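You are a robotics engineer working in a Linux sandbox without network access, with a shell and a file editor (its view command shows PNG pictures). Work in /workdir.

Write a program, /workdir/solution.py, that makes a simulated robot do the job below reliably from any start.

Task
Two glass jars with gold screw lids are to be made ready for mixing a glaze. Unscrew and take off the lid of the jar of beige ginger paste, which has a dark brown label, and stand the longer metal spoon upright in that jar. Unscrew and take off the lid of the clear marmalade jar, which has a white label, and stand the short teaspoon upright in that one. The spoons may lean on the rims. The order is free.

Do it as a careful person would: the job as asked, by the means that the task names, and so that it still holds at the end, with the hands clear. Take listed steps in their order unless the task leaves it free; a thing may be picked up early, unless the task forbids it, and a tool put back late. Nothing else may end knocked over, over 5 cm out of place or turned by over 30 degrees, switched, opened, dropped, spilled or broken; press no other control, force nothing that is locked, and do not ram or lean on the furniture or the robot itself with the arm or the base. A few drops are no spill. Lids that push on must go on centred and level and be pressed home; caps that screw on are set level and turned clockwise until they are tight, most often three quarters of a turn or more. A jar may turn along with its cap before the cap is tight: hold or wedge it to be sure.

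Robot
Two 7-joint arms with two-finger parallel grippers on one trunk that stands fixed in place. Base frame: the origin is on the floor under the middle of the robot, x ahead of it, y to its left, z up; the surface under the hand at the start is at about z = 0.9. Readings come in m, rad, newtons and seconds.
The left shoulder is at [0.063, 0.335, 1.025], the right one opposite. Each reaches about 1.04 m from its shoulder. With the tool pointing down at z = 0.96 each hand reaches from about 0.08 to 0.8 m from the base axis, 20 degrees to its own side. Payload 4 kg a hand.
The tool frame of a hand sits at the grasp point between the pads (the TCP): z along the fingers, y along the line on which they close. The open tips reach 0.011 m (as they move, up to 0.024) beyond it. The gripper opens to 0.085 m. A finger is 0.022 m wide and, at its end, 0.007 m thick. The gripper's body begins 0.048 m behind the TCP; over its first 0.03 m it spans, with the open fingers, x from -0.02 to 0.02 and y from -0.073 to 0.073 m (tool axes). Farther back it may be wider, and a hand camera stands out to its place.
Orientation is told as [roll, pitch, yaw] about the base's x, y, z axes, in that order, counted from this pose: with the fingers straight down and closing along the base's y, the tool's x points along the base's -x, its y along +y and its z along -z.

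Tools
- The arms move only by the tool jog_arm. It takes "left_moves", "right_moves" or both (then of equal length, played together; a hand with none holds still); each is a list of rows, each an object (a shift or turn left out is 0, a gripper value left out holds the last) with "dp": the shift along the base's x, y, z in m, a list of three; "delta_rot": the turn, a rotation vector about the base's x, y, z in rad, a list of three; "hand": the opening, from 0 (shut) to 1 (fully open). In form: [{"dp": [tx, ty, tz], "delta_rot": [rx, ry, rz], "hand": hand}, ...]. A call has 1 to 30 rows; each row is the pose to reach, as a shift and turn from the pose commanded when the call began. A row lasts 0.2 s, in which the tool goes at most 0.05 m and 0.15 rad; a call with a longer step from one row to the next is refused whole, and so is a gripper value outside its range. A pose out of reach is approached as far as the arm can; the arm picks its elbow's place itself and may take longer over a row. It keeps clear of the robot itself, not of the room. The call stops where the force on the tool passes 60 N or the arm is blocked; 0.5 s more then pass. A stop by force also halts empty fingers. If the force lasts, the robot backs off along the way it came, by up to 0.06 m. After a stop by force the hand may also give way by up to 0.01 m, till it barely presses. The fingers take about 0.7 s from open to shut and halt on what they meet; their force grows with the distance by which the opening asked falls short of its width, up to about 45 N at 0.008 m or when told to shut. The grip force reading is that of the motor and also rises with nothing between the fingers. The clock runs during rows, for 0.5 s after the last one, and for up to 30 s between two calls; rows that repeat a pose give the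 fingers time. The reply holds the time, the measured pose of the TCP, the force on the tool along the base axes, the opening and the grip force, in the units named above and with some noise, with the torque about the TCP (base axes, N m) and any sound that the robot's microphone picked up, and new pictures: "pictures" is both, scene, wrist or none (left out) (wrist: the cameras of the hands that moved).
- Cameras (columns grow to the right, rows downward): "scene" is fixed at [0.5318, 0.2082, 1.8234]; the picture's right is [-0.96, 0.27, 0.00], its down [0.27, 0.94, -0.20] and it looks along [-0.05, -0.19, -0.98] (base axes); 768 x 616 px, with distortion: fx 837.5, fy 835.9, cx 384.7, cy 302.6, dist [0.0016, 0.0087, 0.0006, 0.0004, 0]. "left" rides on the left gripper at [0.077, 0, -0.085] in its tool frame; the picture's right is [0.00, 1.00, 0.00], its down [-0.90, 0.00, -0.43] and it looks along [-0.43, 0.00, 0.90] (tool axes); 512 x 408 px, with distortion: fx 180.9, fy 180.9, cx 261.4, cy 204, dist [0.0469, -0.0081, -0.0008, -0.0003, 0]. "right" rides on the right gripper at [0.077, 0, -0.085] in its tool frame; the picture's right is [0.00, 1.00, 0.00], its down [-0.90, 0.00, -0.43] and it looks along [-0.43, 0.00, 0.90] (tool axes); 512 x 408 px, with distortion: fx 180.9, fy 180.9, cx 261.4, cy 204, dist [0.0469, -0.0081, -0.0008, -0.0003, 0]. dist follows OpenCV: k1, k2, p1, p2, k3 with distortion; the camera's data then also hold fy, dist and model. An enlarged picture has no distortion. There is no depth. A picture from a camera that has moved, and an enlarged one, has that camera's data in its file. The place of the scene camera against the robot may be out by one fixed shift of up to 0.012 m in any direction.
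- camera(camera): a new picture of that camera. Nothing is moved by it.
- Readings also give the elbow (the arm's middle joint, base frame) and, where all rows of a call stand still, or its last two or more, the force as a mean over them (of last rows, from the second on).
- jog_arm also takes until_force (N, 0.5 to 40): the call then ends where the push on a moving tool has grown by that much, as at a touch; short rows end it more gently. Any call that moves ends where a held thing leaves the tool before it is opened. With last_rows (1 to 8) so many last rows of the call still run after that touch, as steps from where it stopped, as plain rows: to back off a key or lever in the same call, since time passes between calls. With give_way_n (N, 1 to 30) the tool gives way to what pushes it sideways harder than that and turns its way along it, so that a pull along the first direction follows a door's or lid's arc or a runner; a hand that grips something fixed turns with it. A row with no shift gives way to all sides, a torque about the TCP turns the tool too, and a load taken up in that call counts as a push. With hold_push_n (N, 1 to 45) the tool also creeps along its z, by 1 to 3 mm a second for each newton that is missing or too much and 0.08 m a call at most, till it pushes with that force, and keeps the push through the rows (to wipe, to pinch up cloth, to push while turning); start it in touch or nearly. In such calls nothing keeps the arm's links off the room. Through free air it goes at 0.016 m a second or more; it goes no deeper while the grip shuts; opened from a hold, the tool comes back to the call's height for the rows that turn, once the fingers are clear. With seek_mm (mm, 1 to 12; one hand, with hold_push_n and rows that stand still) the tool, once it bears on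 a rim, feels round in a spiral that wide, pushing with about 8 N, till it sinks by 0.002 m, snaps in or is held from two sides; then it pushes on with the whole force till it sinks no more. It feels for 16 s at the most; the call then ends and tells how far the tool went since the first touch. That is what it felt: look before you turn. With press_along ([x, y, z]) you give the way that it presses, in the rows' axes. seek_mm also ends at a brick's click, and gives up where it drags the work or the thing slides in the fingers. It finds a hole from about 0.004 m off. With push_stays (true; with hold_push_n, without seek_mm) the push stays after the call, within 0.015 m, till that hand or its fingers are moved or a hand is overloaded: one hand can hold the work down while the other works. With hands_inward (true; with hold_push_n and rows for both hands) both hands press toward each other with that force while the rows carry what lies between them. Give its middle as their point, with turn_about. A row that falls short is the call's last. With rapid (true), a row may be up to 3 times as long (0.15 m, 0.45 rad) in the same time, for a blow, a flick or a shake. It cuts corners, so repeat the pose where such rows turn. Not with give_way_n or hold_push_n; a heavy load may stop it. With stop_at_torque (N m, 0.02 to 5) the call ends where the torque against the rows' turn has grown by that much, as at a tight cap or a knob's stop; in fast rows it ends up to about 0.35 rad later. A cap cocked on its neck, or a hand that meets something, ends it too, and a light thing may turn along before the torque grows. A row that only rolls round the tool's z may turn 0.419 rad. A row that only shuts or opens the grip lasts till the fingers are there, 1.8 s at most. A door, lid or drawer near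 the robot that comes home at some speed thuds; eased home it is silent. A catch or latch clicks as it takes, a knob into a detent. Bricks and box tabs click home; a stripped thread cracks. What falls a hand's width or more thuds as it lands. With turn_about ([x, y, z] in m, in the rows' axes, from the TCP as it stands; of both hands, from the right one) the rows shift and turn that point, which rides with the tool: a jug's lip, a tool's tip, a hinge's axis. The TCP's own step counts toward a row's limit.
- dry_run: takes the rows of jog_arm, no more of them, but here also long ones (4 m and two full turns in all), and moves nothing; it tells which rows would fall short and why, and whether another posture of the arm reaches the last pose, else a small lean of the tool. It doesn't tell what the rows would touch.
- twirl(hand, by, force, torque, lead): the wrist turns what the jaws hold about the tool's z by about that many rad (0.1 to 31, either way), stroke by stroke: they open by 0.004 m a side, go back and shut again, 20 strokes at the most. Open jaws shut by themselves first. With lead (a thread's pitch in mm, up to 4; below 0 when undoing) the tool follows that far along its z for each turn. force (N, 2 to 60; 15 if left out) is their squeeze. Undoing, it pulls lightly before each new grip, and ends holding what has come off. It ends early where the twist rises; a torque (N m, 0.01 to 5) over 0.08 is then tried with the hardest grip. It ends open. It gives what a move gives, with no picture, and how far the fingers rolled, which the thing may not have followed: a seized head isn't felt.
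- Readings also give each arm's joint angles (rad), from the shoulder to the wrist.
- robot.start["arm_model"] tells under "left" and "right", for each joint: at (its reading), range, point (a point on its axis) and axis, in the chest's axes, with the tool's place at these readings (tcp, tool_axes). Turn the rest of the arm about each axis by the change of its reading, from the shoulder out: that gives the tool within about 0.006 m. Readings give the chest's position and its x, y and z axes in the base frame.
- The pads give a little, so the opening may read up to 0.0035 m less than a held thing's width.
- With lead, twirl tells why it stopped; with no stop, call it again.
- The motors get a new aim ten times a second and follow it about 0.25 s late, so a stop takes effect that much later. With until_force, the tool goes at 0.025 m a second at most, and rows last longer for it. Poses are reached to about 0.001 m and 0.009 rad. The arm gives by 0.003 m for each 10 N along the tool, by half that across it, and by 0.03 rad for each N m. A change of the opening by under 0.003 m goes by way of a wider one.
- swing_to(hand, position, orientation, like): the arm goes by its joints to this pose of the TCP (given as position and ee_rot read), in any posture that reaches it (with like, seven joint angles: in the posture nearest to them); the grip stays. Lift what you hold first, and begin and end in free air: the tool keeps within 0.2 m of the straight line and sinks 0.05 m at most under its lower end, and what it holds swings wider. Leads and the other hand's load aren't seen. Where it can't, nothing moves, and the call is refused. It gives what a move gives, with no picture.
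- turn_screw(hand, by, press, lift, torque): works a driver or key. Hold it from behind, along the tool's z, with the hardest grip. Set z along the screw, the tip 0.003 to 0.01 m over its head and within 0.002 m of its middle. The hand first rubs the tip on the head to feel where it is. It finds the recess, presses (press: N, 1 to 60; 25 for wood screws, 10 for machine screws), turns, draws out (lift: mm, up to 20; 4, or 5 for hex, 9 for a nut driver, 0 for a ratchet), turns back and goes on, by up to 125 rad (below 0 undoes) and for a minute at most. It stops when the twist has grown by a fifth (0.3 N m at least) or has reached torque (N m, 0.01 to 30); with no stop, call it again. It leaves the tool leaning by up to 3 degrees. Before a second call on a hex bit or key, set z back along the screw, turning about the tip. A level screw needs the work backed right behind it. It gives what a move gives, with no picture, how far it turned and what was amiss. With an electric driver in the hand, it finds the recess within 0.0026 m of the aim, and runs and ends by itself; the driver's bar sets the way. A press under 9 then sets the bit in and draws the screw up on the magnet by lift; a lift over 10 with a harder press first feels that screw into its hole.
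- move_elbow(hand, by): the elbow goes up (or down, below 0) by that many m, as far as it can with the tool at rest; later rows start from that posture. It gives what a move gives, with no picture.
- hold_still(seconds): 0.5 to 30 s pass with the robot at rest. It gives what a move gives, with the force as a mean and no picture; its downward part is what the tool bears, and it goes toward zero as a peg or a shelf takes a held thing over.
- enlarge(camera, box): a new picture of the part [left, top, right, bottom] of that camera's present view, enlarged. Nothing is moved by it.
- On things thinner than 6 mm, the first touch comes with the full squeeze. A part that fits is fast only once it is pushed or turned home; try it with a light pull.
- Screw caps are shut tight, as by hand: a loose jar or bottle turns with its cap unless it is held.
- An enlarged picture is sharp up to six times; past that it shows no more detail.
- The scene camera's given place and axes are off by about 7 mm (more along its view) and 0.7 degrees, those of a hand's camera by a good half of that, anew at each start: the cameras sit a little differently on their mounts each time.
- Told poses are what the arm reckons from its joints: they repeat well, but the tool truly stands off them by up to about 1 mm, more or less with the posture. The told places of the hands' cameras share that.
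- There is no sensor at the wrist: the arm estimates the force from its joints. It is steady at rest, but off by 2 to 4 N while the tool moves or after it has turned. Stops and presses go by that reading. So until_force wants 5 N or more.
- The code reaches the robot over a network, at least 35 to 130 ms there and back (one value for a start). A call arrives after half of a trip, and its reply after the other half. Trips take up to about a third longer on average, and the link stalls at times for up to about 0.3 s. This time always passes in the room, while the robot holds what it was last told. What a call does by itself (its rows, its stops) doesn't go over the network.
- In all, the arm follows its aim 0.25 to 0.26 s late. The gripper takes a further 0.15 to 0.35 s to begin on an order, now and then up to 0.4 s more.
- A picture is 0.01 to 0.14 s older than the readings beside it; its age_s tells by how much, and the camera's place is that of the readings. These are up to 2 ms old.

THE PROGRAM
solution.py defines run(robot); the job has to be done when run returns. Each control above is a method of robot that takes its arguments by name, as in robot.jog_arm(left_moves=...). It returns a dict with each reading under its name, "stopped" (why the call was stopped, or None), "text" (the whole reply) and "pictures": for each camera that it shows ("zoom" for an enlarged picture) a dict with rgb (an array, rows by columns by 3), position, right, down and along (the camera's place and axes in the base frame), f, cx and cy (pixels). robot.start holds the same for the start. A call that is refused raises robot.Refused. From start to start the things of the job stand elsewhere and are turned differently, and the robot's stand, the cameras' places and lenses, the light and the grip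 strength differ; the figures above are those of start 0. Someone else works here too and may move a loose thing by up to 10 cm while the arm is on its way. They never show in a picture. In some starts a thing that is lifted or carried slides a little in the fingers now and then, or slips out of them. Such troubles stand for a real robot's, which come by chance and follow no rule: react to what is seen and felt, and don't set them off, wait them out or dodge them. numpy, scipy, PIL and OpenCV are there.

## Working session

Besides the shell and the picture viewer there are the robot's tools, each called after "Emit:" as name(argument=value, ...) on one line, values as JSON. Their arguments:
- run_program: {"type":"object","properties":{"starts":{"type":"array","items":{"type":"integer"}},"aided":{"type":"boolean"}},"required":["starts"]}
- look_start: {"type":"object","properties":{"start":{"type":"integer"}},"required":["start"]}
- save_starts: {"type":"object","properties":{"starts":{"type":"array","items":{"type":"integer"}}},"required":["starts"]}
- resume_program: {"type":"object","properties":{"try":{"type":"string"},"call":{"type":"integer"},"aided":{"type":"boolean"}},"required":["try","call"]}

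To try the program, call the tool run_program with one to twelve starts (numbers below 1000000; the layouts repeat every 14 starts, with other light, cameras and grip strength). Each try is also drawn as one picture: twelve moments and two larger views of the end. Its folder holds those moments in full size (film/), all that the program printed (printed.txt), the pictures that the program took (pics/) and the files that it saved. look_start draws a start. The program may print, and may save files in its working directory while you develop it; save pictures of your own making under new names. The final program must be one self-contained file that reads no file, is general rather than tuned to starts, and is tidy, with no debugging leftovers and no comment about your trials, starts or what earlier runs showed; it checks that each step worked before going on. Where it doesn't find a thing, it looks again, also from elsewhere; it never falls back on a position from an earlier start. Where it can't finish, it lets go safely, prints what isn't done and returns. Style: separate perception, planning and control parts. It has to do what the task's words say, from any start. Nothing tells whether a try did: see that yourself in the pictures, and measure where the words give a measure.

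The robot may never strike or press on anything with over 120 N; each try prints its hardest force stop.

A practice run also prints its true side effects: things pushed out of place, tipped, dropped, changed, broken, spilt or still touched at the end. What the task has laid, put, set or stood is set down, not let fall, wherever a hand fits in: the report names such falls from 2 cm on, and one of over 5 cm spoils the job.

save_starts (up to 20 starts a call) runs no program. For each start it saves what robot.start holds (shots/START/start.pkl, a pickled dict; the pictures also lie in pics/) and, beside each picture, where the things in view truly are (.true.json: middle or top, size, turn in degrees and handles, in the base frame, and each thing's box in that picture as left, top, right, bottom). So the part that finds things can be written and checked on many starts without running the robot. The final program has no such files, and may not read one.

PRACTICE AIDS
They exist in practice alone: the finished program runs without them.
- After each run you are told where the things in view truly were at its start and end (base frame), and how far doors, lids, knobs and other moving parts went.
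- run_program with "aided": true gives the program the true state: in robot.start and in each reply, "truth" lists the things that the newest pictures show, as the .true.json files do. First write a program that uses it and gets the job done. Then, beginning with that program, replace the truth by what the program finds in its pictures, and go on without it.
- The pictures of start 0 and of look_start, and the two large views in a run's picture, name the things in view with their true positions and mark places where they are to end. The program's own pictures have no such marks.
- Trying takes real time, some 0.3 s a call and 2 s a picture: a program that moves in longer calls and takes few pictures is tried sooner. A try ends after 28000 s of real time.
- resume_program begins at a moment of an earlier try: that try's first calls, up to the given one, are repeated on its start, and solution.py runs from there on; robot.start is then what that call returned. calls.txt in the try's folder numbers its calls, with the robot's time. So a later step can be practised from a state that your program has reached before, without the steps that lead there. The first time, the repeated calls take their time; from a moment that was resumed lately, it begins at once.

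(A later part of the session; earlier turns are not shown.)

```bash
cd /workdir && cat dev/src/00_head.py dev/src/05_things.py dev/src/10_perception.py
```

```text
"""Unscrew the lids of two jars and stand a spoon in each.

Parts: facts and geometry, perception, planning, control, and the job itself.
Lengths are in metres, angles in radians, poses are 4 x 4 matrices in the base frame.
"""
import itertools
from contextlib import contextmanager, suppress
from dataclasses import dataclass, replace

import cv2
import numpy as np
from scipy import ndimage
from scipy.sparse.csgraph import dijkstra
from scipy.spatial import ConvexHull, cKDTree
from scipy.spatial.distance import cdist
from scipy.spatial.transform import Rotation

# ======================================================================================
# Facts and geometry
# ======================================================================================

COUNTER = 0.9                       # height of the work surface
UP = np.array([0.0, 0.0, 1.0])
TOOL_DOWN = np.diag([-1.0, 1.0, -1.0])   # tool axes at roll = pitch = yaw = 0
WIDE = 0.085                        # full opening of a gripper
PAD_HALF_WIDTH = 0.011
PALM = (0.048, 0.02)                # how far its face lies behind the TCP, and its half width
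CAMERA = np.array([0.077, 0.0, -0.085])  # place of a hand's camera in the tool frame
SIDES = ("left", "right")
OTHER = {"left": "right", "right": "left"}


class Setback(Exception):
    """A step did not work out; it may be tried again after a new look."""


def heading(angle):
    """Level unit vector at this angle from the base's x."""
    return np.array([np.cos(angle), np.sin(angle), 0.0])


def bearing(direction):
    return np.arctan2(direction[1], direction[0])


def mirrored(side, point):
    """A point given for the left arm, for the arm on this side."""
    return np.array(point) * (1, 1 if side == "left" else -1, 1)


def at_height(place, z):
    return np.array([place[0], place[1], z])


def make_pose(position, fingers, camera_side):
    """Tool pose whose z is along `fingers` and whose x leans to `camera_side`."""
    z = fingers / np.linalg.norm(fingers)
    x = camera_side - z * (camera_side @ z)
    x = x / np.linalg.norm(x)
    pose = np.eye(4)
    pose[:3] = np.column_stack([x, np.cross(z, x), z, position])
    return pose


def leaning_pose(position, toward, tilt, camera_above=True):
    """Tool pose with the wrist leaning by `tilt` from the vertical to the heading `toward`."""
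    out = heading(toward)
    upper_side = UP * np.sin(tilt) - out * np.cos(tilt)
    return make_pose(position, -UP * np.cos(tilt) - out * np.sin(tilt),
                     upper_side if camera_above else -upper_side)


def shifted(pose, shift):
    moved = pose.copy()
    moved[:3, 3] += shift
    return moved


def backed(pose, distance):
    """The pose drawn back along its own fingers."""
    return shifted(pose, -distance * pose[:3, 2])


def turned(pose, rotation_vector, centre):
    turn = np.eye(4)
    turn[:3, :3] = Rotation.from_rotvec(rotation_vector).as_matrix()
    turn[:3, 3] = centre - turn[:3, :3] @ centre
    return turn @ pose


def transform(pose, points):
    """Points (n, 3) of a frame, in the base frame, for one pose or a stack of them."""
    return points @ np.swapaxes(pose[..., :3, :3], -1, -2) + pose[..., None, :3, 3]


def tip_reach(opening):
    """How far the fingertips stand out beyond the TCP; the fingers swing on links."""
    return np.sqrt(0.0572 ** 2 - (opening / 2 - 0.0052) ** 2) - 0.033


def tip_depth(axes, opening):
    """How far the lowest corner of the fingertips lies under the TCP of a tool with these axes."""
    x, y, z = axes[2, :3]
    return PAD_HALF_WIDTH * abs(x) + (opening / 2 + 0.007) * abs(y) - tip_reach(opening) * z


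def finger_balls(opening):
    """Balls (x, y, z, radius; tool frame) that cover the fingers and the palm."""
    tip, pad = tip_reach(opening), opening / 2
    one = [(pad + 0.004, tip - 0.009, 0.011), (pad + 0.006, tip - 0.027, 0.012),
           (pad + 0.014, tip - 0.052, 0.017), (0.6 * pad + 0.004, -0.052, 0.017),
           (0.5 * pad + 0.036, -0.062, 0.017), (0.2 * pad + 0.046, -0.085, 0.017),
           (0.017, -0.076, 0.027)]
    return np.array([(0.0, sign * y, z, r) for y, z, r in one for sign in (-1, 1)])


WRIST_BALLS = np.array(
    [(0, 0, z, 0.041) for z in (-0.125, -0.155, -0.185, -0.215)] + [(0, 0, -0.25, 0.048)]
    + [(-0.037, y, z, 0.018) for y in (-0.009, 0.009) for z in (-0.096, -0.113)]    # cable box
    + [(0.081, 0, -0.1, 0.021), (0.055, 0, -0.116, 0.012)]                          # camera
    + [(x, y, -0.151, 0.019) for x in (0.04, 0.06) for y in (-0.032, 0, 0.032)])    # sensor bar


def hand_balls(opening):
    return np.vstack([finger_balls(opening), WRIST_BALLS])


# Along a spoon from the bowl's tip, in thousandths of its length:
# distance, half width, and height of the edge while it lies with the bowl up.
SPOON_SHAPE = np.array([
    (0, 0, 82), (0, 18, 82), (16, 42, 82), (42, 66, 82), (85, 90, 83), (132, 100, 84),
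    (175, 103, 85), (222, 95, 86), (265, 74, 87), (296, 48, 88), (318, 24, 90), (345, 16, 92),
    (423, 16, 87), (530, 21, 66), (635, 26, 42), (740, 29, 21), (820, 31, 11), (925, 32, 8),
    (968, 32, 12), (990, 23, 14), (1000, 0, 15)]) / 1000


@dataclass
class Spoon:
    """Its frame has the origin under the bowl's tip, x toward the handle, z out of the bowl."""
    name: str
    length: float
    pose: np.ndarray = None
    standing: bool = False

    def point(self, share):
        """Point of the middle line (spoon frame) at this share of the length from the tip."""
        height = np.interp(share, SPOON_SHAPE[:, 0], SPOON_SHAPE[:, 2])
        return np.array([share, 0.0, height]) * self.length

    def outline(self, step=0.004):
        edge = SPOON_SHAPE * self.length
        return segments(np.vstack([edge, edge[::-1] * [1, -1, 1]]), step=step)

    def balls(self):
        shares = np.linspace(0.08, 0.98, 13)
        widths = np.interp(shares, SPOON_SHAPE[:, 0], SPOON_SHAPE[:, 1]) * self.length
        return np.array([[*self.point(share), width + 0.001] for share, width in zip(shares, widths)])


@dataclass
class Jar:
    """Heights are counted from the counter."""
    name: str
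    radius: float
    label: tuple                # heights of two plain edges of its label
    open_ring: tuple            # radius and height of the plainest ring that shows when it is open
    filled: bool
    rim: float
    rim_radius: float
    lid_radius: float
    lid_bottom: float
    lid_top: float
    lead: float                 # rise of the lid per radian
    spoon: Spoon
    place: np.ndarray = None
    home: np.ndarray = None     # where it belongs, while it stands elsewhere to be opened
    closed: bool = True
    lid_place: np.ndarray = None

    @property
    def top(self):
        return COUNTER + (self.lid_top if self.closed else self.rim)

    def undone(self):
        """What is still to be done with this jar."""
        steps = [(self.closed, f"the lid of the {self.name} is not off"),
                 (self.home is not None, f"the {self.name} is not back in its place"),
                 (not self.spoon.standing, f"the {self.spoon.name} does not stand in the {self.name}")]
        return [text for is_open, text in steps if is_open]

    def lid_balls(self):
        return np.array([[*(self.lid_radius - 0.01) * heading(angle) + 0.009 * UP, 0.012]
                         for angle in np.arange(8) * np.pi / 4])

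    def top_ring(self, closed):
        return (self.lid_radius, self.lid_top - 0.001) if closed else self.open_ring

    def outline(self, closed, eye):
        """Its top and its label as seen from `eye`, which is counted from its place."""
        lines = [ring(*self.top_ring(closed))]
        front, half = bearing(eye), np.arccos(min(self.radius / np.hypot(*eye[:2]), 1))
        if half > 0.9:
            lines += [ring(self.radius, z, front, 0.8 * half) for z in self.label]
            lines += [ring(self.lid_radius, self.lid_bottom + 0.0015, front, 0.8 * half)] if closed else []
            lines += [[(self.radius - 0.0005) * heading(front + side) + z * UP for z in self.label]
                      for side in (-half, half)]
        return segments(*lines)


@dataclass
class Load:
    """A thing in a hand. The origin of its own frame is on the counter while it rests there."""
    name: str
    pose: np.ndarray        # in the tool frame
    own_balls: np.ndarray   # in its own frame
    tip_up: float = 0.0     # the slope at which the hand can bring it down to the counter

    def balls(self):
        return np.column_stack([transform(self.pose, self.own_balls[:, :3]), self.own_balls[:, 3]])


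def jars_of_the_job():
    return [Jar("marmalade jar", radius=0.036, label=(0.0085, 0.063), open_ring=(0.026, 0.102), filled=False,
                rim=0.103, rim_radius=0.028, lid_radius=0.0305, lid_bottom=0.092, lid_top=0.106,
                lead=0.0008, spoon=Spoon("teaspoon", 0.14)),
            Jar("ginger paste jar", radius=0.0375, label=(0.0165, 0.0595), open_ring=(0.0343, 0.103), filled=True,
                rim=0.125, rim_radius=0.032, lid_radius=0.0345, lid_bottom=0.117, lid_top=0.128,
                lead=0.0015, spoon=Spoon("long spoon", 0.189))]


# ======================================================================================
# Perception
# ======================================================================================

class View:
    """A picture without distortion, with the place that it was taken from.

    `balls` (centres, radii) cover the robot; what lies behind them counts as not seen."""

    def __init__(self, picture, origin, balls=None):
        self.origin = origin
        self.axes = np.array([picture["right"], picture["down"], picture["along"]])
        self.focal = picture["f"]
        self.lens = np.array([[self.focal, 0, picture["cx"]],
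                              [0, picture.get("fy", self.focal), picture["cy"]], [0, 0, 1]])
        self.rgb = np.ascontiguousarray(picture["rgb"])
        filled = np.ones(self.rgb.shape[:2], np.uint8)
        if "dist" in picture:
            self.rgb, filled = (cv2.undistort(image, self.lens, np.array(picture["dist"]))
                                for image in (self.rgb, filled))
        self.sight = np.full(filled.shape, np.inf, np.float32)      # depth up to the robot
        if balls is not None:
            self._hide(*balls)
        self.sight[~ndimage.binary_erosion(filled, iterations=4)] = 0
        self._edges = {}

    def _hide(self, centres, radii):
        rows, columns = np.mgrid[1:self.sight.shape[0]:3, 1:self.sight.shape[1]:3]
        rays = self.rays(columns, rows)
        lengths = np.linalg.norm(rays, axis=-1)
        centres = centres - self.origin
        along = rays @ centres.T / lengths[..., None]
        hit = ((centres ** 2).sum(1) - along ** 2 < radii ** 2) & (along > radii)
        depth = np.where(hit, along, np.inf).min(-1) / lengths
        self.sight = cv2.resize(depth.astype(np.float32), self.sight.shape[::-1],
                                interpolation=cv2.INTER_NEAREST)

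    def rays(self, columns, rows):
        """Directions through pixels, one unit of depth long."""
        pixels = np.stack([columns, rows, np.ones_like(rows)], -1)
        return pixels @ (np.linalg.inv(self.lens).T @ self.axes)

    def project(self, points):
        """Pixels (column + i row) and depths of points."""
        scaled = (points - self.origin) @ (self.lens @ self.axes).T
        depth = np.maximum(scaled[..., 2], 1e-3)
        return (scaled[..., 0] + 1j * scaled[..., 1]) / depth, depth

    def sees(self, pixels, depth):
        return (depth > 0.02) & (depth < sample(self.sight, pixels, cv2.INTER_NEAREST))

    def edges(self, blur):
        """The picture's edge field, spread over about `blur` pixels."""
        level = int(np.clip(np.round(2 * np.log2(blur)), 0, 8))
        if None not in self._edges:
            self._edges[None] = edge_field(self.rgb, self.sight > 0.3)
        if level not in self._edges:
            self._edges[level] = spread(self._edges[None], 2 ** (level / 2))
        return self._edges[level]


def sample(image, pixels, interpolation=cv2.INTER_LINEAR):
    """Values of an image at pixels (column + i row); zero outside it."""
    flat = pixels.reshape(len(pixels), -1).astype(np.complex64)
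    values = cv2.remap(image, flat.real.copy(), flat.imag.copy(), interpolation)
    return values.reshape(pixels.shape + image.shape[2:])


def edge_field(rgb, seen):
    """Thin edges, each as a vector at twice the edge's angle; faint ones are shorter."""
    smooth = cv2.GaussianBlur(rgb.astype(np.float32), (0, 0), 0.8)
    slopes = cv2.Sobel(smooth, -1, 1, 0) + 1j * cv2.Sobel(smooth, -1, 0, 1)
    slope = np.take_along_axis(slopes, np.abs(slopes).argmax(2)[..., None], 2)[..., 0]
    grain = np.median(np.abs(slope[seen])) + 2.0
    thin = cv2.Canny(slope.real.astype(np.int16), slope.imag.astype(np.int16),
                     1.5 * grain, 2.5 * grain, L2gradient=True) > 0
    field = -slope ** 2 / (np.abs(slope) ** 2 + (2.5 * grain) ** 2) * thin
    return np.dstack([field.real, field.imag]).astype(np.float32)


def spread(field, blur):
    """Widen the edges of a field; a full edge keeps about the length 1."""
    wide = cv2.GaussianBlur(field, (0, 0), blur) * np.float32(2.5 * blur)
    return wide / np.maximum(1, np.linalg.norm(wide, axis=2, keepdims=True) ** 0.7)


def agreement(edges, directions):
    """1 where an edge runs along the direction (complex), -1 where it runs across."""
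    doubled = directions ** 2 / (np.abs(directions) ** 2 + 1e-12)
    return edges[..., 0] * doubled.real + edges[..., 1] * doubled.imag


def match(views, outlines_at, rows, tolerance):
    """How well the outline of each row of parameters lies on edges: about 0 to 1.

    `outlines_at` turns the rows and the place of a camera into outlines (n, segments, 2 ends, 3)."""
    total, count = np.zeros((2, len(rows)))
    for view in views:
        ends, depths = view.project(outlines_at(rows, view.origin))
        pixels = ends.mean(-1)
        seen = view.sees(pixels, depths[..., 0])
        edges = sample(view.edges(tolerance * view.focal / np.median(depths[0])), pixels)
        total += (agreement(edges, ends[..., 1] - ends[..., 0]) * seen).sum(1)
        count += seen.sum(1)
    return total / np.maximum(count, max(0.5 * seen.shape[1], 0.8 * count.max()))


def fit(views, outlines_at, spans, count):
    """Search round zero, coarse to fine, for the parameters that match best; give them and their match.

    The first parameter is a length. The first grid has `count` values of each, within +- its span."""
    best, steps = np.zeros(len(spans)), 2 * np.array(spans) / (count - 1)
    while steps[0] > 0.0001:
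        grid = np.array(list(itertools.product(np.arange(count) - (count - 1) / 2, repeat=len(spans))))
        trials = best + grid * steps
        best = trials[match(views, outlines_at, trials, steps[0]).argmax()]
        steps, count = 0.55 * steps, 7
    return best, float(match(views, outlines_at, best[None], 0.0008)[0])


def segments(*lines, step=0.004):
    """Short segments (n, 2, 3) that run along polylines."""
    pieces = []
    for line in lines:
        run = np.append(0, np.cumsum(np.linalg.norm(np.diff(line, axis=0), axis=1)))
        marks = np.linspace(0, run[-1], max(int(run[-1] / step), 1) + 1)
        points = np.column_stack([np.interp(marks, run, values) for values in np.transpose(line)])
        pieces.append(np.stack([points[:-1], points[1:]], 1))
    return np.concatenate(pieces)


def ring(radius, z, middle=0.0, half_angle=np.pi):
    angles = middle + np.linspace(-half_angle, half_angle, 49)
    return np.column_stack([radius * np.cos(angles), radius * np.sin(angles), np.full(49, z)])


def find_mount_error(pictures, tool, gap):
    """True less told place of a hand's camera (tool frame), from where it sees its own pads.

    The pictures share the opening; the last one was taken at the pose `tool`."""
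    steady = np.percentile([picture["rgb"] for picture in pictures], 70, axis=0).astype(np.uint8)
    view = View({**pictures[-1], "rgb": steady}, pictures[-1]["position"])
    brightness = np.log(cv2.GaussianBlur(steady.astype(np.float32).sum(2), (0, 0), 0.6) + 30)
    brightness = cv2.undistort(brightness, view.lens, np.array(pictures[-1]["dist"]))
    x, y, tip = PAD_HALF_WIDTH, gap / 2, tip_reach(gap)
    pad = segments([(x, y + 0.0013, tip - 0.034), (x, y + 0.0013, tip - 0.003)],
                   [(x, y + 0.006, tip - 0.002), (x, y + 0.002, tip - 0.002)],
                   [(x - 0.003, y, tip), (0.003 - x, y, tip)],
                   [(-x, y, tip - 0.004), (-x, y, tip - 0.034)], step=0.001)
    pads = np.concatenate([pad, pad[:, ::-1] * [1, -1, 1]])

    def contrast(errors, reach):
        points = (pads - errors[:, None, None]).reshape(len(errors), -1, 3)
        ends = view.project(transform(tool, points))[0].reshape(len(errors), -1, 2)
        outward = 1j * reach * np.exp(1j * np.angle(ends[..., 1] - ends[..., 0]))
        middles = ends.mean(-1)
        rise = sample(brightness, middles + outward) - sample(brightness, middles - outward)
        return rise.mean(1)

    grid = np.array(list(itertools.product(np.linspace(-1, 1, 15), repeat=3)))
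    error = np.zeros(3)
    for span, reach in ((0.011, 2.0), (0.003, 1.0), (0.001, 0.7)):
        trials = error + span * grid
        error = trials[contrast(trials, reach).argmax()]
    return error
```

```bash
cd /workdir && cat dev/src/11_stereo.py dev/src/12_search.py dev/src/14_scene.py dev/src/20_arm.py
```

```text
def edge_points(view, others):
    """The edges of one view in space: each at the depth where the other views look most alike."""
    def gray(of):
        return cv2.GaussianBlur(cv2.cvtColor(of.rgb, cv2.COLOR_RGB2GRAY).astype(np.float32), (0, 0), 0.6)

    def window_mean(image):
        return cv2.blur(image, (5, 5))[rows, columns]

    outlines = cv2.Canny(cv2.GaussianBlur(view.rgb, (0, 0), 0.7), 25, 50, L2gradient=True) > 0
    rows, columns = np.nonzero(outlines & np.isinf(view.sight))
    rays, own = view.rays(columns, rows), gray(view)
    own_mean = window_mean(own)
    own_variance = window_mean(own * own) - own_mean ** 2
    nearness = np.linspace(1 / 1.1, 1 / 0.16, 110)
    total, count = np.zeros((2, len(nearness), len(rows)), np.float32)
    for other in others:
        image, projection = gray(other), other.lens @ other.axes
        for index, near in enumerate(nearness):
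            plane = projection @ view.axes.T @ np.linalg.inv(view.lens)
            plane[:, 2] += projection @ (view.origin - other.origin) * near
            warped = cv2.warpPerspective(image, plane, own.shape[::-1],
                                         flags=cv2.INTER_LINEAR | cv2.WARP_INVERSE_MAP)
            mean = window_mean(warped)
            likeness = (window_mean(own * warped) - own_mean * mean) / np.sqrt(
                (own_variance + 4) * (window_mean(warped * warped) - mean ** 2 + 4))
            pixels, depth = other.project(view.origin + rays / near)
            seen = other.sees(pixels[None], depth + 1)[0]
            total[index] += np.maximum(likeness, 0) * seen
            count[index] += seen
    scores = total / np.maximum(count, 0.7 * len(others))
    best, each = scores[1:-1].argmax(0) + 1, np.arange(len(rows))
    before, peak, after = (scores[best + step, each] for step in (-1, 0, 1))
    rival = np.where(np.abs(np.arange(len(nearness))[:, None] - best) > 4, scores, 0).max(0)
    between = np.clip(0.5 * (before - after) / np.minimum(before - 2 * peak + after, -1e-6), -1, 1)
    near = nearness[best] + between * (nearness[1] - nearness[0])
    return (view.origin + rays / near[:, None])[(peak > 0.6) & (peak - rival > 0.08)]


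def point_cloud(views):
    """Edge points on which at least three of the views agree; the views face the same way."""
    clouds = []
    for view in views:
        nearest = sorted(views, key=lambda other: np.linalg.norm(other.origin - view.origin))
        clouds.append(edge_points(view, nearest[1:5]))
    trees = [cKDTree(cloud) for cloud in clouds]
    return np.vstack([cloud[sum(tree.query(cloud)[0] < 0.004 for tree in trees) >= 3]
                      for cloud in clouds])


def without_specks(cloud):
    """The points in front of the robot that have many neighbours."""
    cloud = cloud[cloud[:, 0] > 0.2]
    return cloud[cKDTree(cloud).query(cloud, k=[15])[0][:, 0] < 0.012]


def counter_border(cloud):
    """Lines (outward normal, offset) that bound the counter."""
    level = cloud[np.abs(cloud[:, 2] - COUNTER) < 0.008, :2]
    if len(level) < 100:
        raise Setback("the counter is not to be seen")
    return ConvexHull(level).equations


def inside(border, places):
    """How far places lie within the counter's border."""
    return -(places[..., :2] @ border[:, :2].T + border[:, 2]).max(-1)


CELL = 0.002
PLAN_X, PLAN_Y = np.meshgrid(np.arange(0.2, 1.0, CELL), np.arange(-0.55, 0.55, CELL), indexing="ij")


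def seen_from_above(view, z):
    """The view laid onto the level plane at height z, and where that plane is seen well."""
    pixels, depth = view.project(np.dstack([PLAN_X, PLAN_Y, np.full_like(PLAN_X, z)]))
    seen = view.sees(pixels, depth) & (depth < 3.5 * (view.origin[2] - z))
    return sample(view.rgb, pixels), cv2.erode(seen.astype(np.uint8), np.ones((5, 5))) > 0


def plan_edges(views, z):
    """Edges on the level plane at height z; those of other heights blur away between views."""
    total, count = 0.0, 0.0
    for view in views:
        rgb, seen = seen_from_above(view, z)
        if seen.any():
            total = total + spread(edge_field(rgb, seen), 1.0) * seen[..., None]
            count = count + seen
    return (total / np.maximum(count, 3)[..., None]).astype(np.float32)


def scan(layers, outline):
    """Match of an outline with its origin at each cell of the plan; `layers` maps z to edges."""
    heights = np.array(list(layers))
    middles, runs = outline.mean(1), outline[:, 1] - outline[:, 0]
    margin = int(np.abs(middles[:, :2]).max() / CELL) + 2
    total = np.zeros(np.add(PLAN_X.shape, 2 * margin), np.float32)
    for middle, run in zip(middles, runs):
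        edges = layers[heights[np.abs(heights - middle[2]).argmin()]]
        row, column = margin - np.rint(middle[:2] / CELL).astype(int)
        total[row:row + PLAN_X.shape[0], column:column + PLAN_X.shape[1]] += agreement(
            edges, np.complex64(run[1] + 1j * run[0]))
    return total[margin:-margin, margin:-margin] / len(outline)


def peaks(scores, count, apart):
    """Cells of the best local maxima."""
    rows, columns = np.nonzero(scores == ndimage.maximum_filter(scores, int(apart / CELL)))
    order = np.argsort(-scores[rows, columns])[:count]
    return list(zip(rows[order], columns[order]))


def level_poses(rows):
    """Poses on the counter from rows of (x, y, turn)."""
    poses = np.tile(np.eye(4), (len(rows), 1, 1))
    poses[:, :3, :3] = Rotation.from_rotvec(rows[:, 2:] * UP).as_matrix()
    poses[:, :2, 3], poses[:, 2, 3] = rows[:, :2], COUNTER
    return poses


def placed(poses, outline):
    return transform(poses, outline.reshape(-1, 3)).reshape(len(poses), *outline.shape)


def yellowness(views, points):
    """Of each point, over the views that see it: near 0 for steel and glass, over 0.5 for gold."""
    values = []
    for view in views:
        pixels, depth = view.project(points[None])
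        red, green, blue = sample(view.rgb, pixels)[0].astype(float).T
        value = (np.minimum(red, green) - blue) / (np.maximum(red, green) + 10)
        values.append(np.ma.array(value, mask=~view.sees(pixels, depth)[0]))
    return np.ma.median(np.ma.array(values), axis=0).filled(0.0)


def fit_jar(views, jar, place, closed, reach):
    """The jar's place near a guess, and how well it matches."""
    def outlines_at(shifts, eye):
        return jar.outline(closed, eye - place) + (place + np.pad(shifts, ((0, 0), (0, 1))))[:, None, None]

    shift, score = fit(views, outlines_at, [reach, reach], int(reach / 0.001) + 1)
    return place + at_height(shift, 0.0), score


def jar_sightings(views, jar):
    """(likelihood, place, closed) wherever the jar may be; both ways while its lid is not accounted for."""
    sightings = []
    for closed in (True,) if jar.closed else (True, False) if jar.lid_place is None else (False,):
        radius, z = jar.top_ring(closed)
        tops = scan({z: plan_edges(views, COUNTER + z)}, segments(ring(radius, z)))
        for cell in peaks(tops, 6, 0.04):
            place, whole = fit_jar(views, jar, np.array([PLAN_X[cell], PLAN_Y[cell], COUNTER]), closed, 0.004)
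            # Lids are gold and the paste is beige; through an open, empty jar the counter shows.
            is_yellow = np.median(yellowness(views, place + ring(0.7 * radius, z))) > 0.22
            right_colour = is_yellow == (closed or jar.filled)
            sightings.append((tops[cell] + whole + 0.3 * right_colour + 0.1 * closed, place, closed))
    return sightings


def find_jars(views, jars, taken):
    """The likeliest sighting of each jar, none at the place of another; the place is None if it is not seen."""
    def are_apart(choice):
        places = taken + [place for _, place, _ in choice if place is not None]
        return all(np.linalg.norm(first - second) > 0.05 for first, second in itertools.combinations(places, 2))

    choices = itertools.product(*(jar_sightings(views, jar) + [(1.05, None, jar.closed)] for jar in jars))
    return max(filter(are_apart, choices), key=lambda choice: sum(sighting[0] for sighting in choice))


def sees_handle(cloud, scene, jar):
    """Whether edge points rise from the jar's mouth as far as the handle of its spoon should."""
    stick_out = jar.spoon.length - jar.rim
    rise = cloud[:, 2] - jar.top
    over_mouth = np.linalg.norm((cloud - jar.place)[:, :2], axis=1) < jar.rim_radius + 0.6 * rise
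    is_new = scene.room(cloud[:, None], 0.0, [jar.name, jar.spoon.name]) > 0.005
    counts = np.histogram(rise[over_mouth & is_new], np.linspace(0.25, 0.85, 4) * stick_out)[0]
    return bool((counts >= 8).all())


def spoon_candidates(views, border, spoon):
    """Poses at which this spoon may lie on the counter, likeliest first."""
    on_counter = inside(border, np.dstack([PLAN_X, PLAN_Y])) > 0.018
    layers = {z: plan_edges(views, z) * on_counter[..., None] for z in COUNTER + np.array([0.003, 0.009, 0.015])}
    turns = level_poses(np.array([(0, 0, turn) for turn in np.radians(np.arange(0, 360, 4))]))
    middle = np.array([spoon.length / 2, 0, 0])
    scores = np.array([scan(layers, outline)
                       for outline in placed(turns, spoon.outline(spoon.length / 22) - middle)])
    poses = []
    for row, column in peaks(scores.max(0), 5, 0.04):
        turn = turns[scores[:, row, column].argmax()]
        poses.append(shifted(turn, [PLAN_X[row, column], PLAN_Y[row, column], 0] - turn[:3, :3] @ middle))
    return poses


def fit_spoon(views, spoon, pose, normal, reach, swing):
    """The spoon's pose near a guess, and how well it matches.

    It may be shifted within the plane that has this normal, and turned about the normal."""
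    middle = transform(pose, spoon.point(0.5)[None])[0]
    across = np.cross(normal, pose[:3, 0])
    across /= np.linalg.norm(across)
    along = np.cross(across, normal)

    def poses(rows):
        moves = np.tile(np.eye(4), (len(rows), 1, 1))
        moves[:, :3, :3] = Rotation.from_rotvec(rows[:, 2:] * normal).as_matrix()
        moves[:, :3, 3] = middle - moves[:, :3, :3] @ middle + rows[:, :1] * along + rows[:, 1:2] * across
        return moves @ pose

    outline = spoon.outline()
    best, score = fit(views, lambda rows, _: placed(poses(rows), outline), [reach, reach, swing], 7)
    return poses(best[None])[0], score


class Scene:
    """The counter with what stands on it and hangs over it; tells how much room there is."""

    VOXEL = 0.005
    CORNER = np.array([0.15, -0.7, COUNTER])
    SHAPE = (190, 280, 84)

    def __init__(self, cloud, border, jars):
        self.border, self.jars = border, jars
        hangs = cloud[:, 2] > COUNTER + (self.SHAPE[2] - 1) * self.VOXEL
        self.cupboard = self._lower_front_edge(cloud[hangs])
        loose = np.where(inside(border, cloud) > 0.015, 0.008, 0.025)
        clutter = cloud[~hangs & (cloud[:, 2] > COUNTER + loose)]
        for x, y, radius, top in self.posts():
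            halo = np.where(clutter[:, 2] < COUNTER + 0.035, 0.025, 0.01)    # stray points of the thing itself
            clutter = clutter[(np.hypot(clutter[:, 0] - x, clutter[:, 1] - y) > radius + halo)
                              | (clutter[:, 2] > top + 0.03 + radius)]
        solid = np.arange(self.SHAPE[2]) <= self._heights(clutter)[..., None]
        self.distance = (ndimage.distance_transform_edt(~solid) * self.VOXEL).astype(np.float32)

    @staticmethod
    def _lower_front_edge(hanging):
        """(x, z) beyond and above which all is taken, with room for handles and fittings."""
        if len(hanging) < 100:
            return np.array([np.inf, np.inf])
        front = np.percentile(hanging[:, 0], 1)
        underside = np.percentile(hanging[hanging[:, 0] < front + 0.15, 2], 2)
        return np.array([front - 0.035, underside - 0.01])

    def _heights(self, points):
        """Top voxel of each column, -1 for none; groups of only a few points are left out."""
        cells = np.rint((points - self.CORNER) / self.VOXEL).astype(int)
        x, y, z = cells[((cells >= 0) & (cells < self.SHAPE)).all(1)].T
        heights = np.full(self.SHAPE[:2], -1)
        np.maximum.at(heights, (x, y), z)
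        groups, count = ndimage.label(ndimage.binary_dilation(heights >= 0), np.ones((3, 3)))
        heights[np.bincount(groups[x, y], minlength=count + 1)[groups] < 120] = -1
        return ndimage.grey_closing(heights, 3)

    def posts(self, ignore=()):
        """The things of the job as upright cylinders (x, y, radius, top)."""
        posts = []
        for jar in self.jars:
            spoon = jar.spoon
            if jar.place is not None and jar.name not in ignore:
                posts.append((*jar.place[:2], jar.radius, jar.top))
            if jar.lid_place is not None and "lid" not in ignore:
                posts.append((*jar.lid_place[:2], jar.lid_radius, COUNTER + 0.015))
            if spoon.name in ignore:
                continue
            if spoon.standing and jar.place is not None:
                posts.append((*jar.place[:2], 0.3 * spoon.length, COUNTER + spoon.length + 0.005))
            elif spoon.pose is not None:
                balls = spoon.balls()
                posts += [(*centre[:2], radius, COUNTER + 0.018)
                          for centre, radius in zip(transform(spoon.pose, balls[:, :3]), balls[:, 3])]
        return posts

    def flat_things(self):
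        return ["lid"] + [jar.spoon.name for jar in self.jars if not jar.spoon.standing]

    def room(self, centres, radii, ignore=()):
        """Least distance from each set of balls (..., m) to all but the things named."""
        x, y, z = np.moveaxis(centres, -1, 0)
        cells = np.moveaxis((centres - self.CORNER) / self.VOXEL, -1, 0)
        room = ndimage.map_coordinates(self.distance, cells, order=1, mode="nearest")
        room = np.minimum(room, corner_distance(self.cupboard[0] - x, self.cupboard[1] - z))
        if "counter" not in ignore:
            room = np.minimum(room, z - COUNTER)
        for post_x, post_y, radius, top in self.posts(ignore):
            near = z < top + 0.12
            room[near] = np.minimum(room[near], corner_distance(
                np.hypot(x[near] - post_x, y[near] - post_y) - radius, z[near] - top))
        return (room - radii).min(-1)

    def floor_room(self, places, ignore=()):
        """Radius of the free patch of counter round each place."""
        centres = places[..., None, :] * [1, 1, 0] + COUNTER * UP
        return np.minimum(self.room(centres, 0.0, (*ignore, "counter")), inside(self.border, places))


class UnseenScene:
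    """Before the first look, all that is ahead of the robot and well under its hands counts as taken."""

    @staticmethod
    def room(centres, radii, ignore=()):
        return (corner_distance(0.25 - centres[..., 0], centres[..., 2] - COUNTER - 0.22) - radii).min(-1)


def corner_distance(first, second):
    """Signed distance to a solid from the signed distances to its two faces."""
    return np.hypot(np.maximum(first, 0), np.maximum(second, 0)) + np.minimum(np.maximum(first, second), 0)


# ======================================================================================
# Planning
# ======================================================================================

class Arm:
    """Kinematics of one arm, for many postures at once."""

    ELBOW_UP = np.array([0.0, 0.5, 0.0, 1.5, 0.0, 1.1, 0.0])
    LIMIT_MARGIN = 0.12

    def __init__(self, start, side):
        model = start["arm_model"][side]
        chest = np.eye(4)
        chest[:3] = np.column_stack([*start["chest axes"], start["chest position"]])
        self.zero = np.array(model["at"])
        self.low, self.high = np.array(model["range"]).T
        self.points = transform(chest, np.array(model["point"]))
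        self.axes = np.array(model["axis"]) @ chest[:3, :3].T
        self.axes /= np.linalg.norm(self.axes, axis=1, keepdims=True)
        x, _, z = np.array(model["tool_axes"])
        self.tool = chest @ make_pose(model["tcp"], z, x)
        self.shoulder = self.points[1]

    def forward(self, joints):
        """Tool poses, and a point on and the direction of each joint's axis."""
        frame = np.tile(np.eye(4), (len(joints), 1, 1))
        points, axes = [], []
        for point, axis, angle in zip(self.points, self.axes, (joints - self.zero).T):
            points.append(frame[:, :3, :3] @ point + frame[:, :3, 3])
            axes.append(frame[:, :3, :3] @ axis)
            skew = np.cross(np.eye(3), axis)
            step = np.tile(np.eye(4), (len(joints), 1, 1))
            step[:, :3, :3] += (np.sin(angle)[:, None, None] * skew
                                + (1 - np.cos(angle))[:, None, None] * (skew @ skew))
            step[:, :3, 3] = point - step[:, :3, :3] @ point
            frame = frame @ step
        return frame @ self.tool, np.stack(points, 1), np.stack(axes, 1)

    def _converge(self, poses, joints, rounds, elbow_pull):
        for done in range(rounds):
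            tool, points, axes = self.forward(joints)
            turn = Rotation.from_matrix(poses[:, :3, :3] @ np.swapaxes(tool[:, :3, :3], 1, 2))
            error = np.hstack([poses[:, :3, 3] - tool[:, :3, 3], 0.3 * turn.as_rotvec()])
            jacobian = np.concatenate([np.cross(axes, tool[:, None, :3, 3] - points), 0.3 * axes], 2)
            inverse = jacobian @ np.linalg.inv(np.swapaxes(jacobian, 1, 2) @ jacobian + 4e-4 * np.eye(6))
            pull = np.zeros_like(joints)
            pull[:, 2] = -elbow_pull * joints[:, 2] * (done < rounds - 6)
            miss = error - np.einsum("nji,nj->ni", jacobian, pull)
            step = pull + np.einsum("nji,ni->nj", inverse, miss)
            joints = joints + step / np.maximum(1, np.abs(step).max(1, keepdims=True) / 0.35)
            joints[:, :6] = np.clip(joints[:, :6], self.low[:6], self.high[:6])
        return joints, np.linalg.norm(error, axis=1) < 0.002

    def solve(self, paths, seed=None):
        """Postures (n, k, 7) that follow n paths of k poses, and which paths can be followed.

        Without a seed posture, each path is begun with the elbow up."""
        joints = np.tile(self.ELBOW_UP if seed is None else seed, (len(paths), 1))
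        joints, able = self._converge(paths[:, 0], joints, 30, 0.3 if seed is None else 0.0)
        if seed is None:
            joints[:, 6] = (joints[:, 6] + np.pi) % (2 * np.pi) - np.pi
        postures = [joints]
        for index in range(1, paths.shape[1]):
            joints, reached = self._converge(paths[:, index], joints, 10, 0.0)
            able &= reached
            postures.append(joints)
        postures = np.stack(postures, 1)
        return postures, able & (self.slack(postures) > self.LIMIT_MARGIN)

    def slack(self, postures):
        """Least distance from a joint limit or a stretched elbow along each path."""
        room = np.minimum(postures - self.low, self.high - postures)
        room[..., 3] = np.minimum(room[..., 3], postures[..., 3] - 0.25)
        return room.min((-1, -2))

    def balls(self, joints, tool_balls):
        """Centres (n, m, 3) and radii (m) of balls that cover the arm and what is on its tool."""
        tool, points, axes = self.forward(joints)
        shoulder, elbow, wrist = points[:, 1], points[:, 3], points[:, 5]
        links = [shoulder + (elbow - shoulder) * share for share in (0.4, 0.6, 0.8)]
        links += [elbow + (wrist - elbow) * share for share in (0.0, 0.2, 0.4, 0.6, 0.8)]
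        links += [wrist + axes[:, 5] * side for side in (-0.03, 0.03)]
        radii = [0.06] * 3 + [0.08, 0.065, 0.055, 0.055, 0.06] + [0.05] * 2
        return (np.concatenate([transform(tool, tool_balls[:, :3]), np.stack(links, 1)], 1),
                np.concatenate([tool_balls[:, 3], radii]))
```

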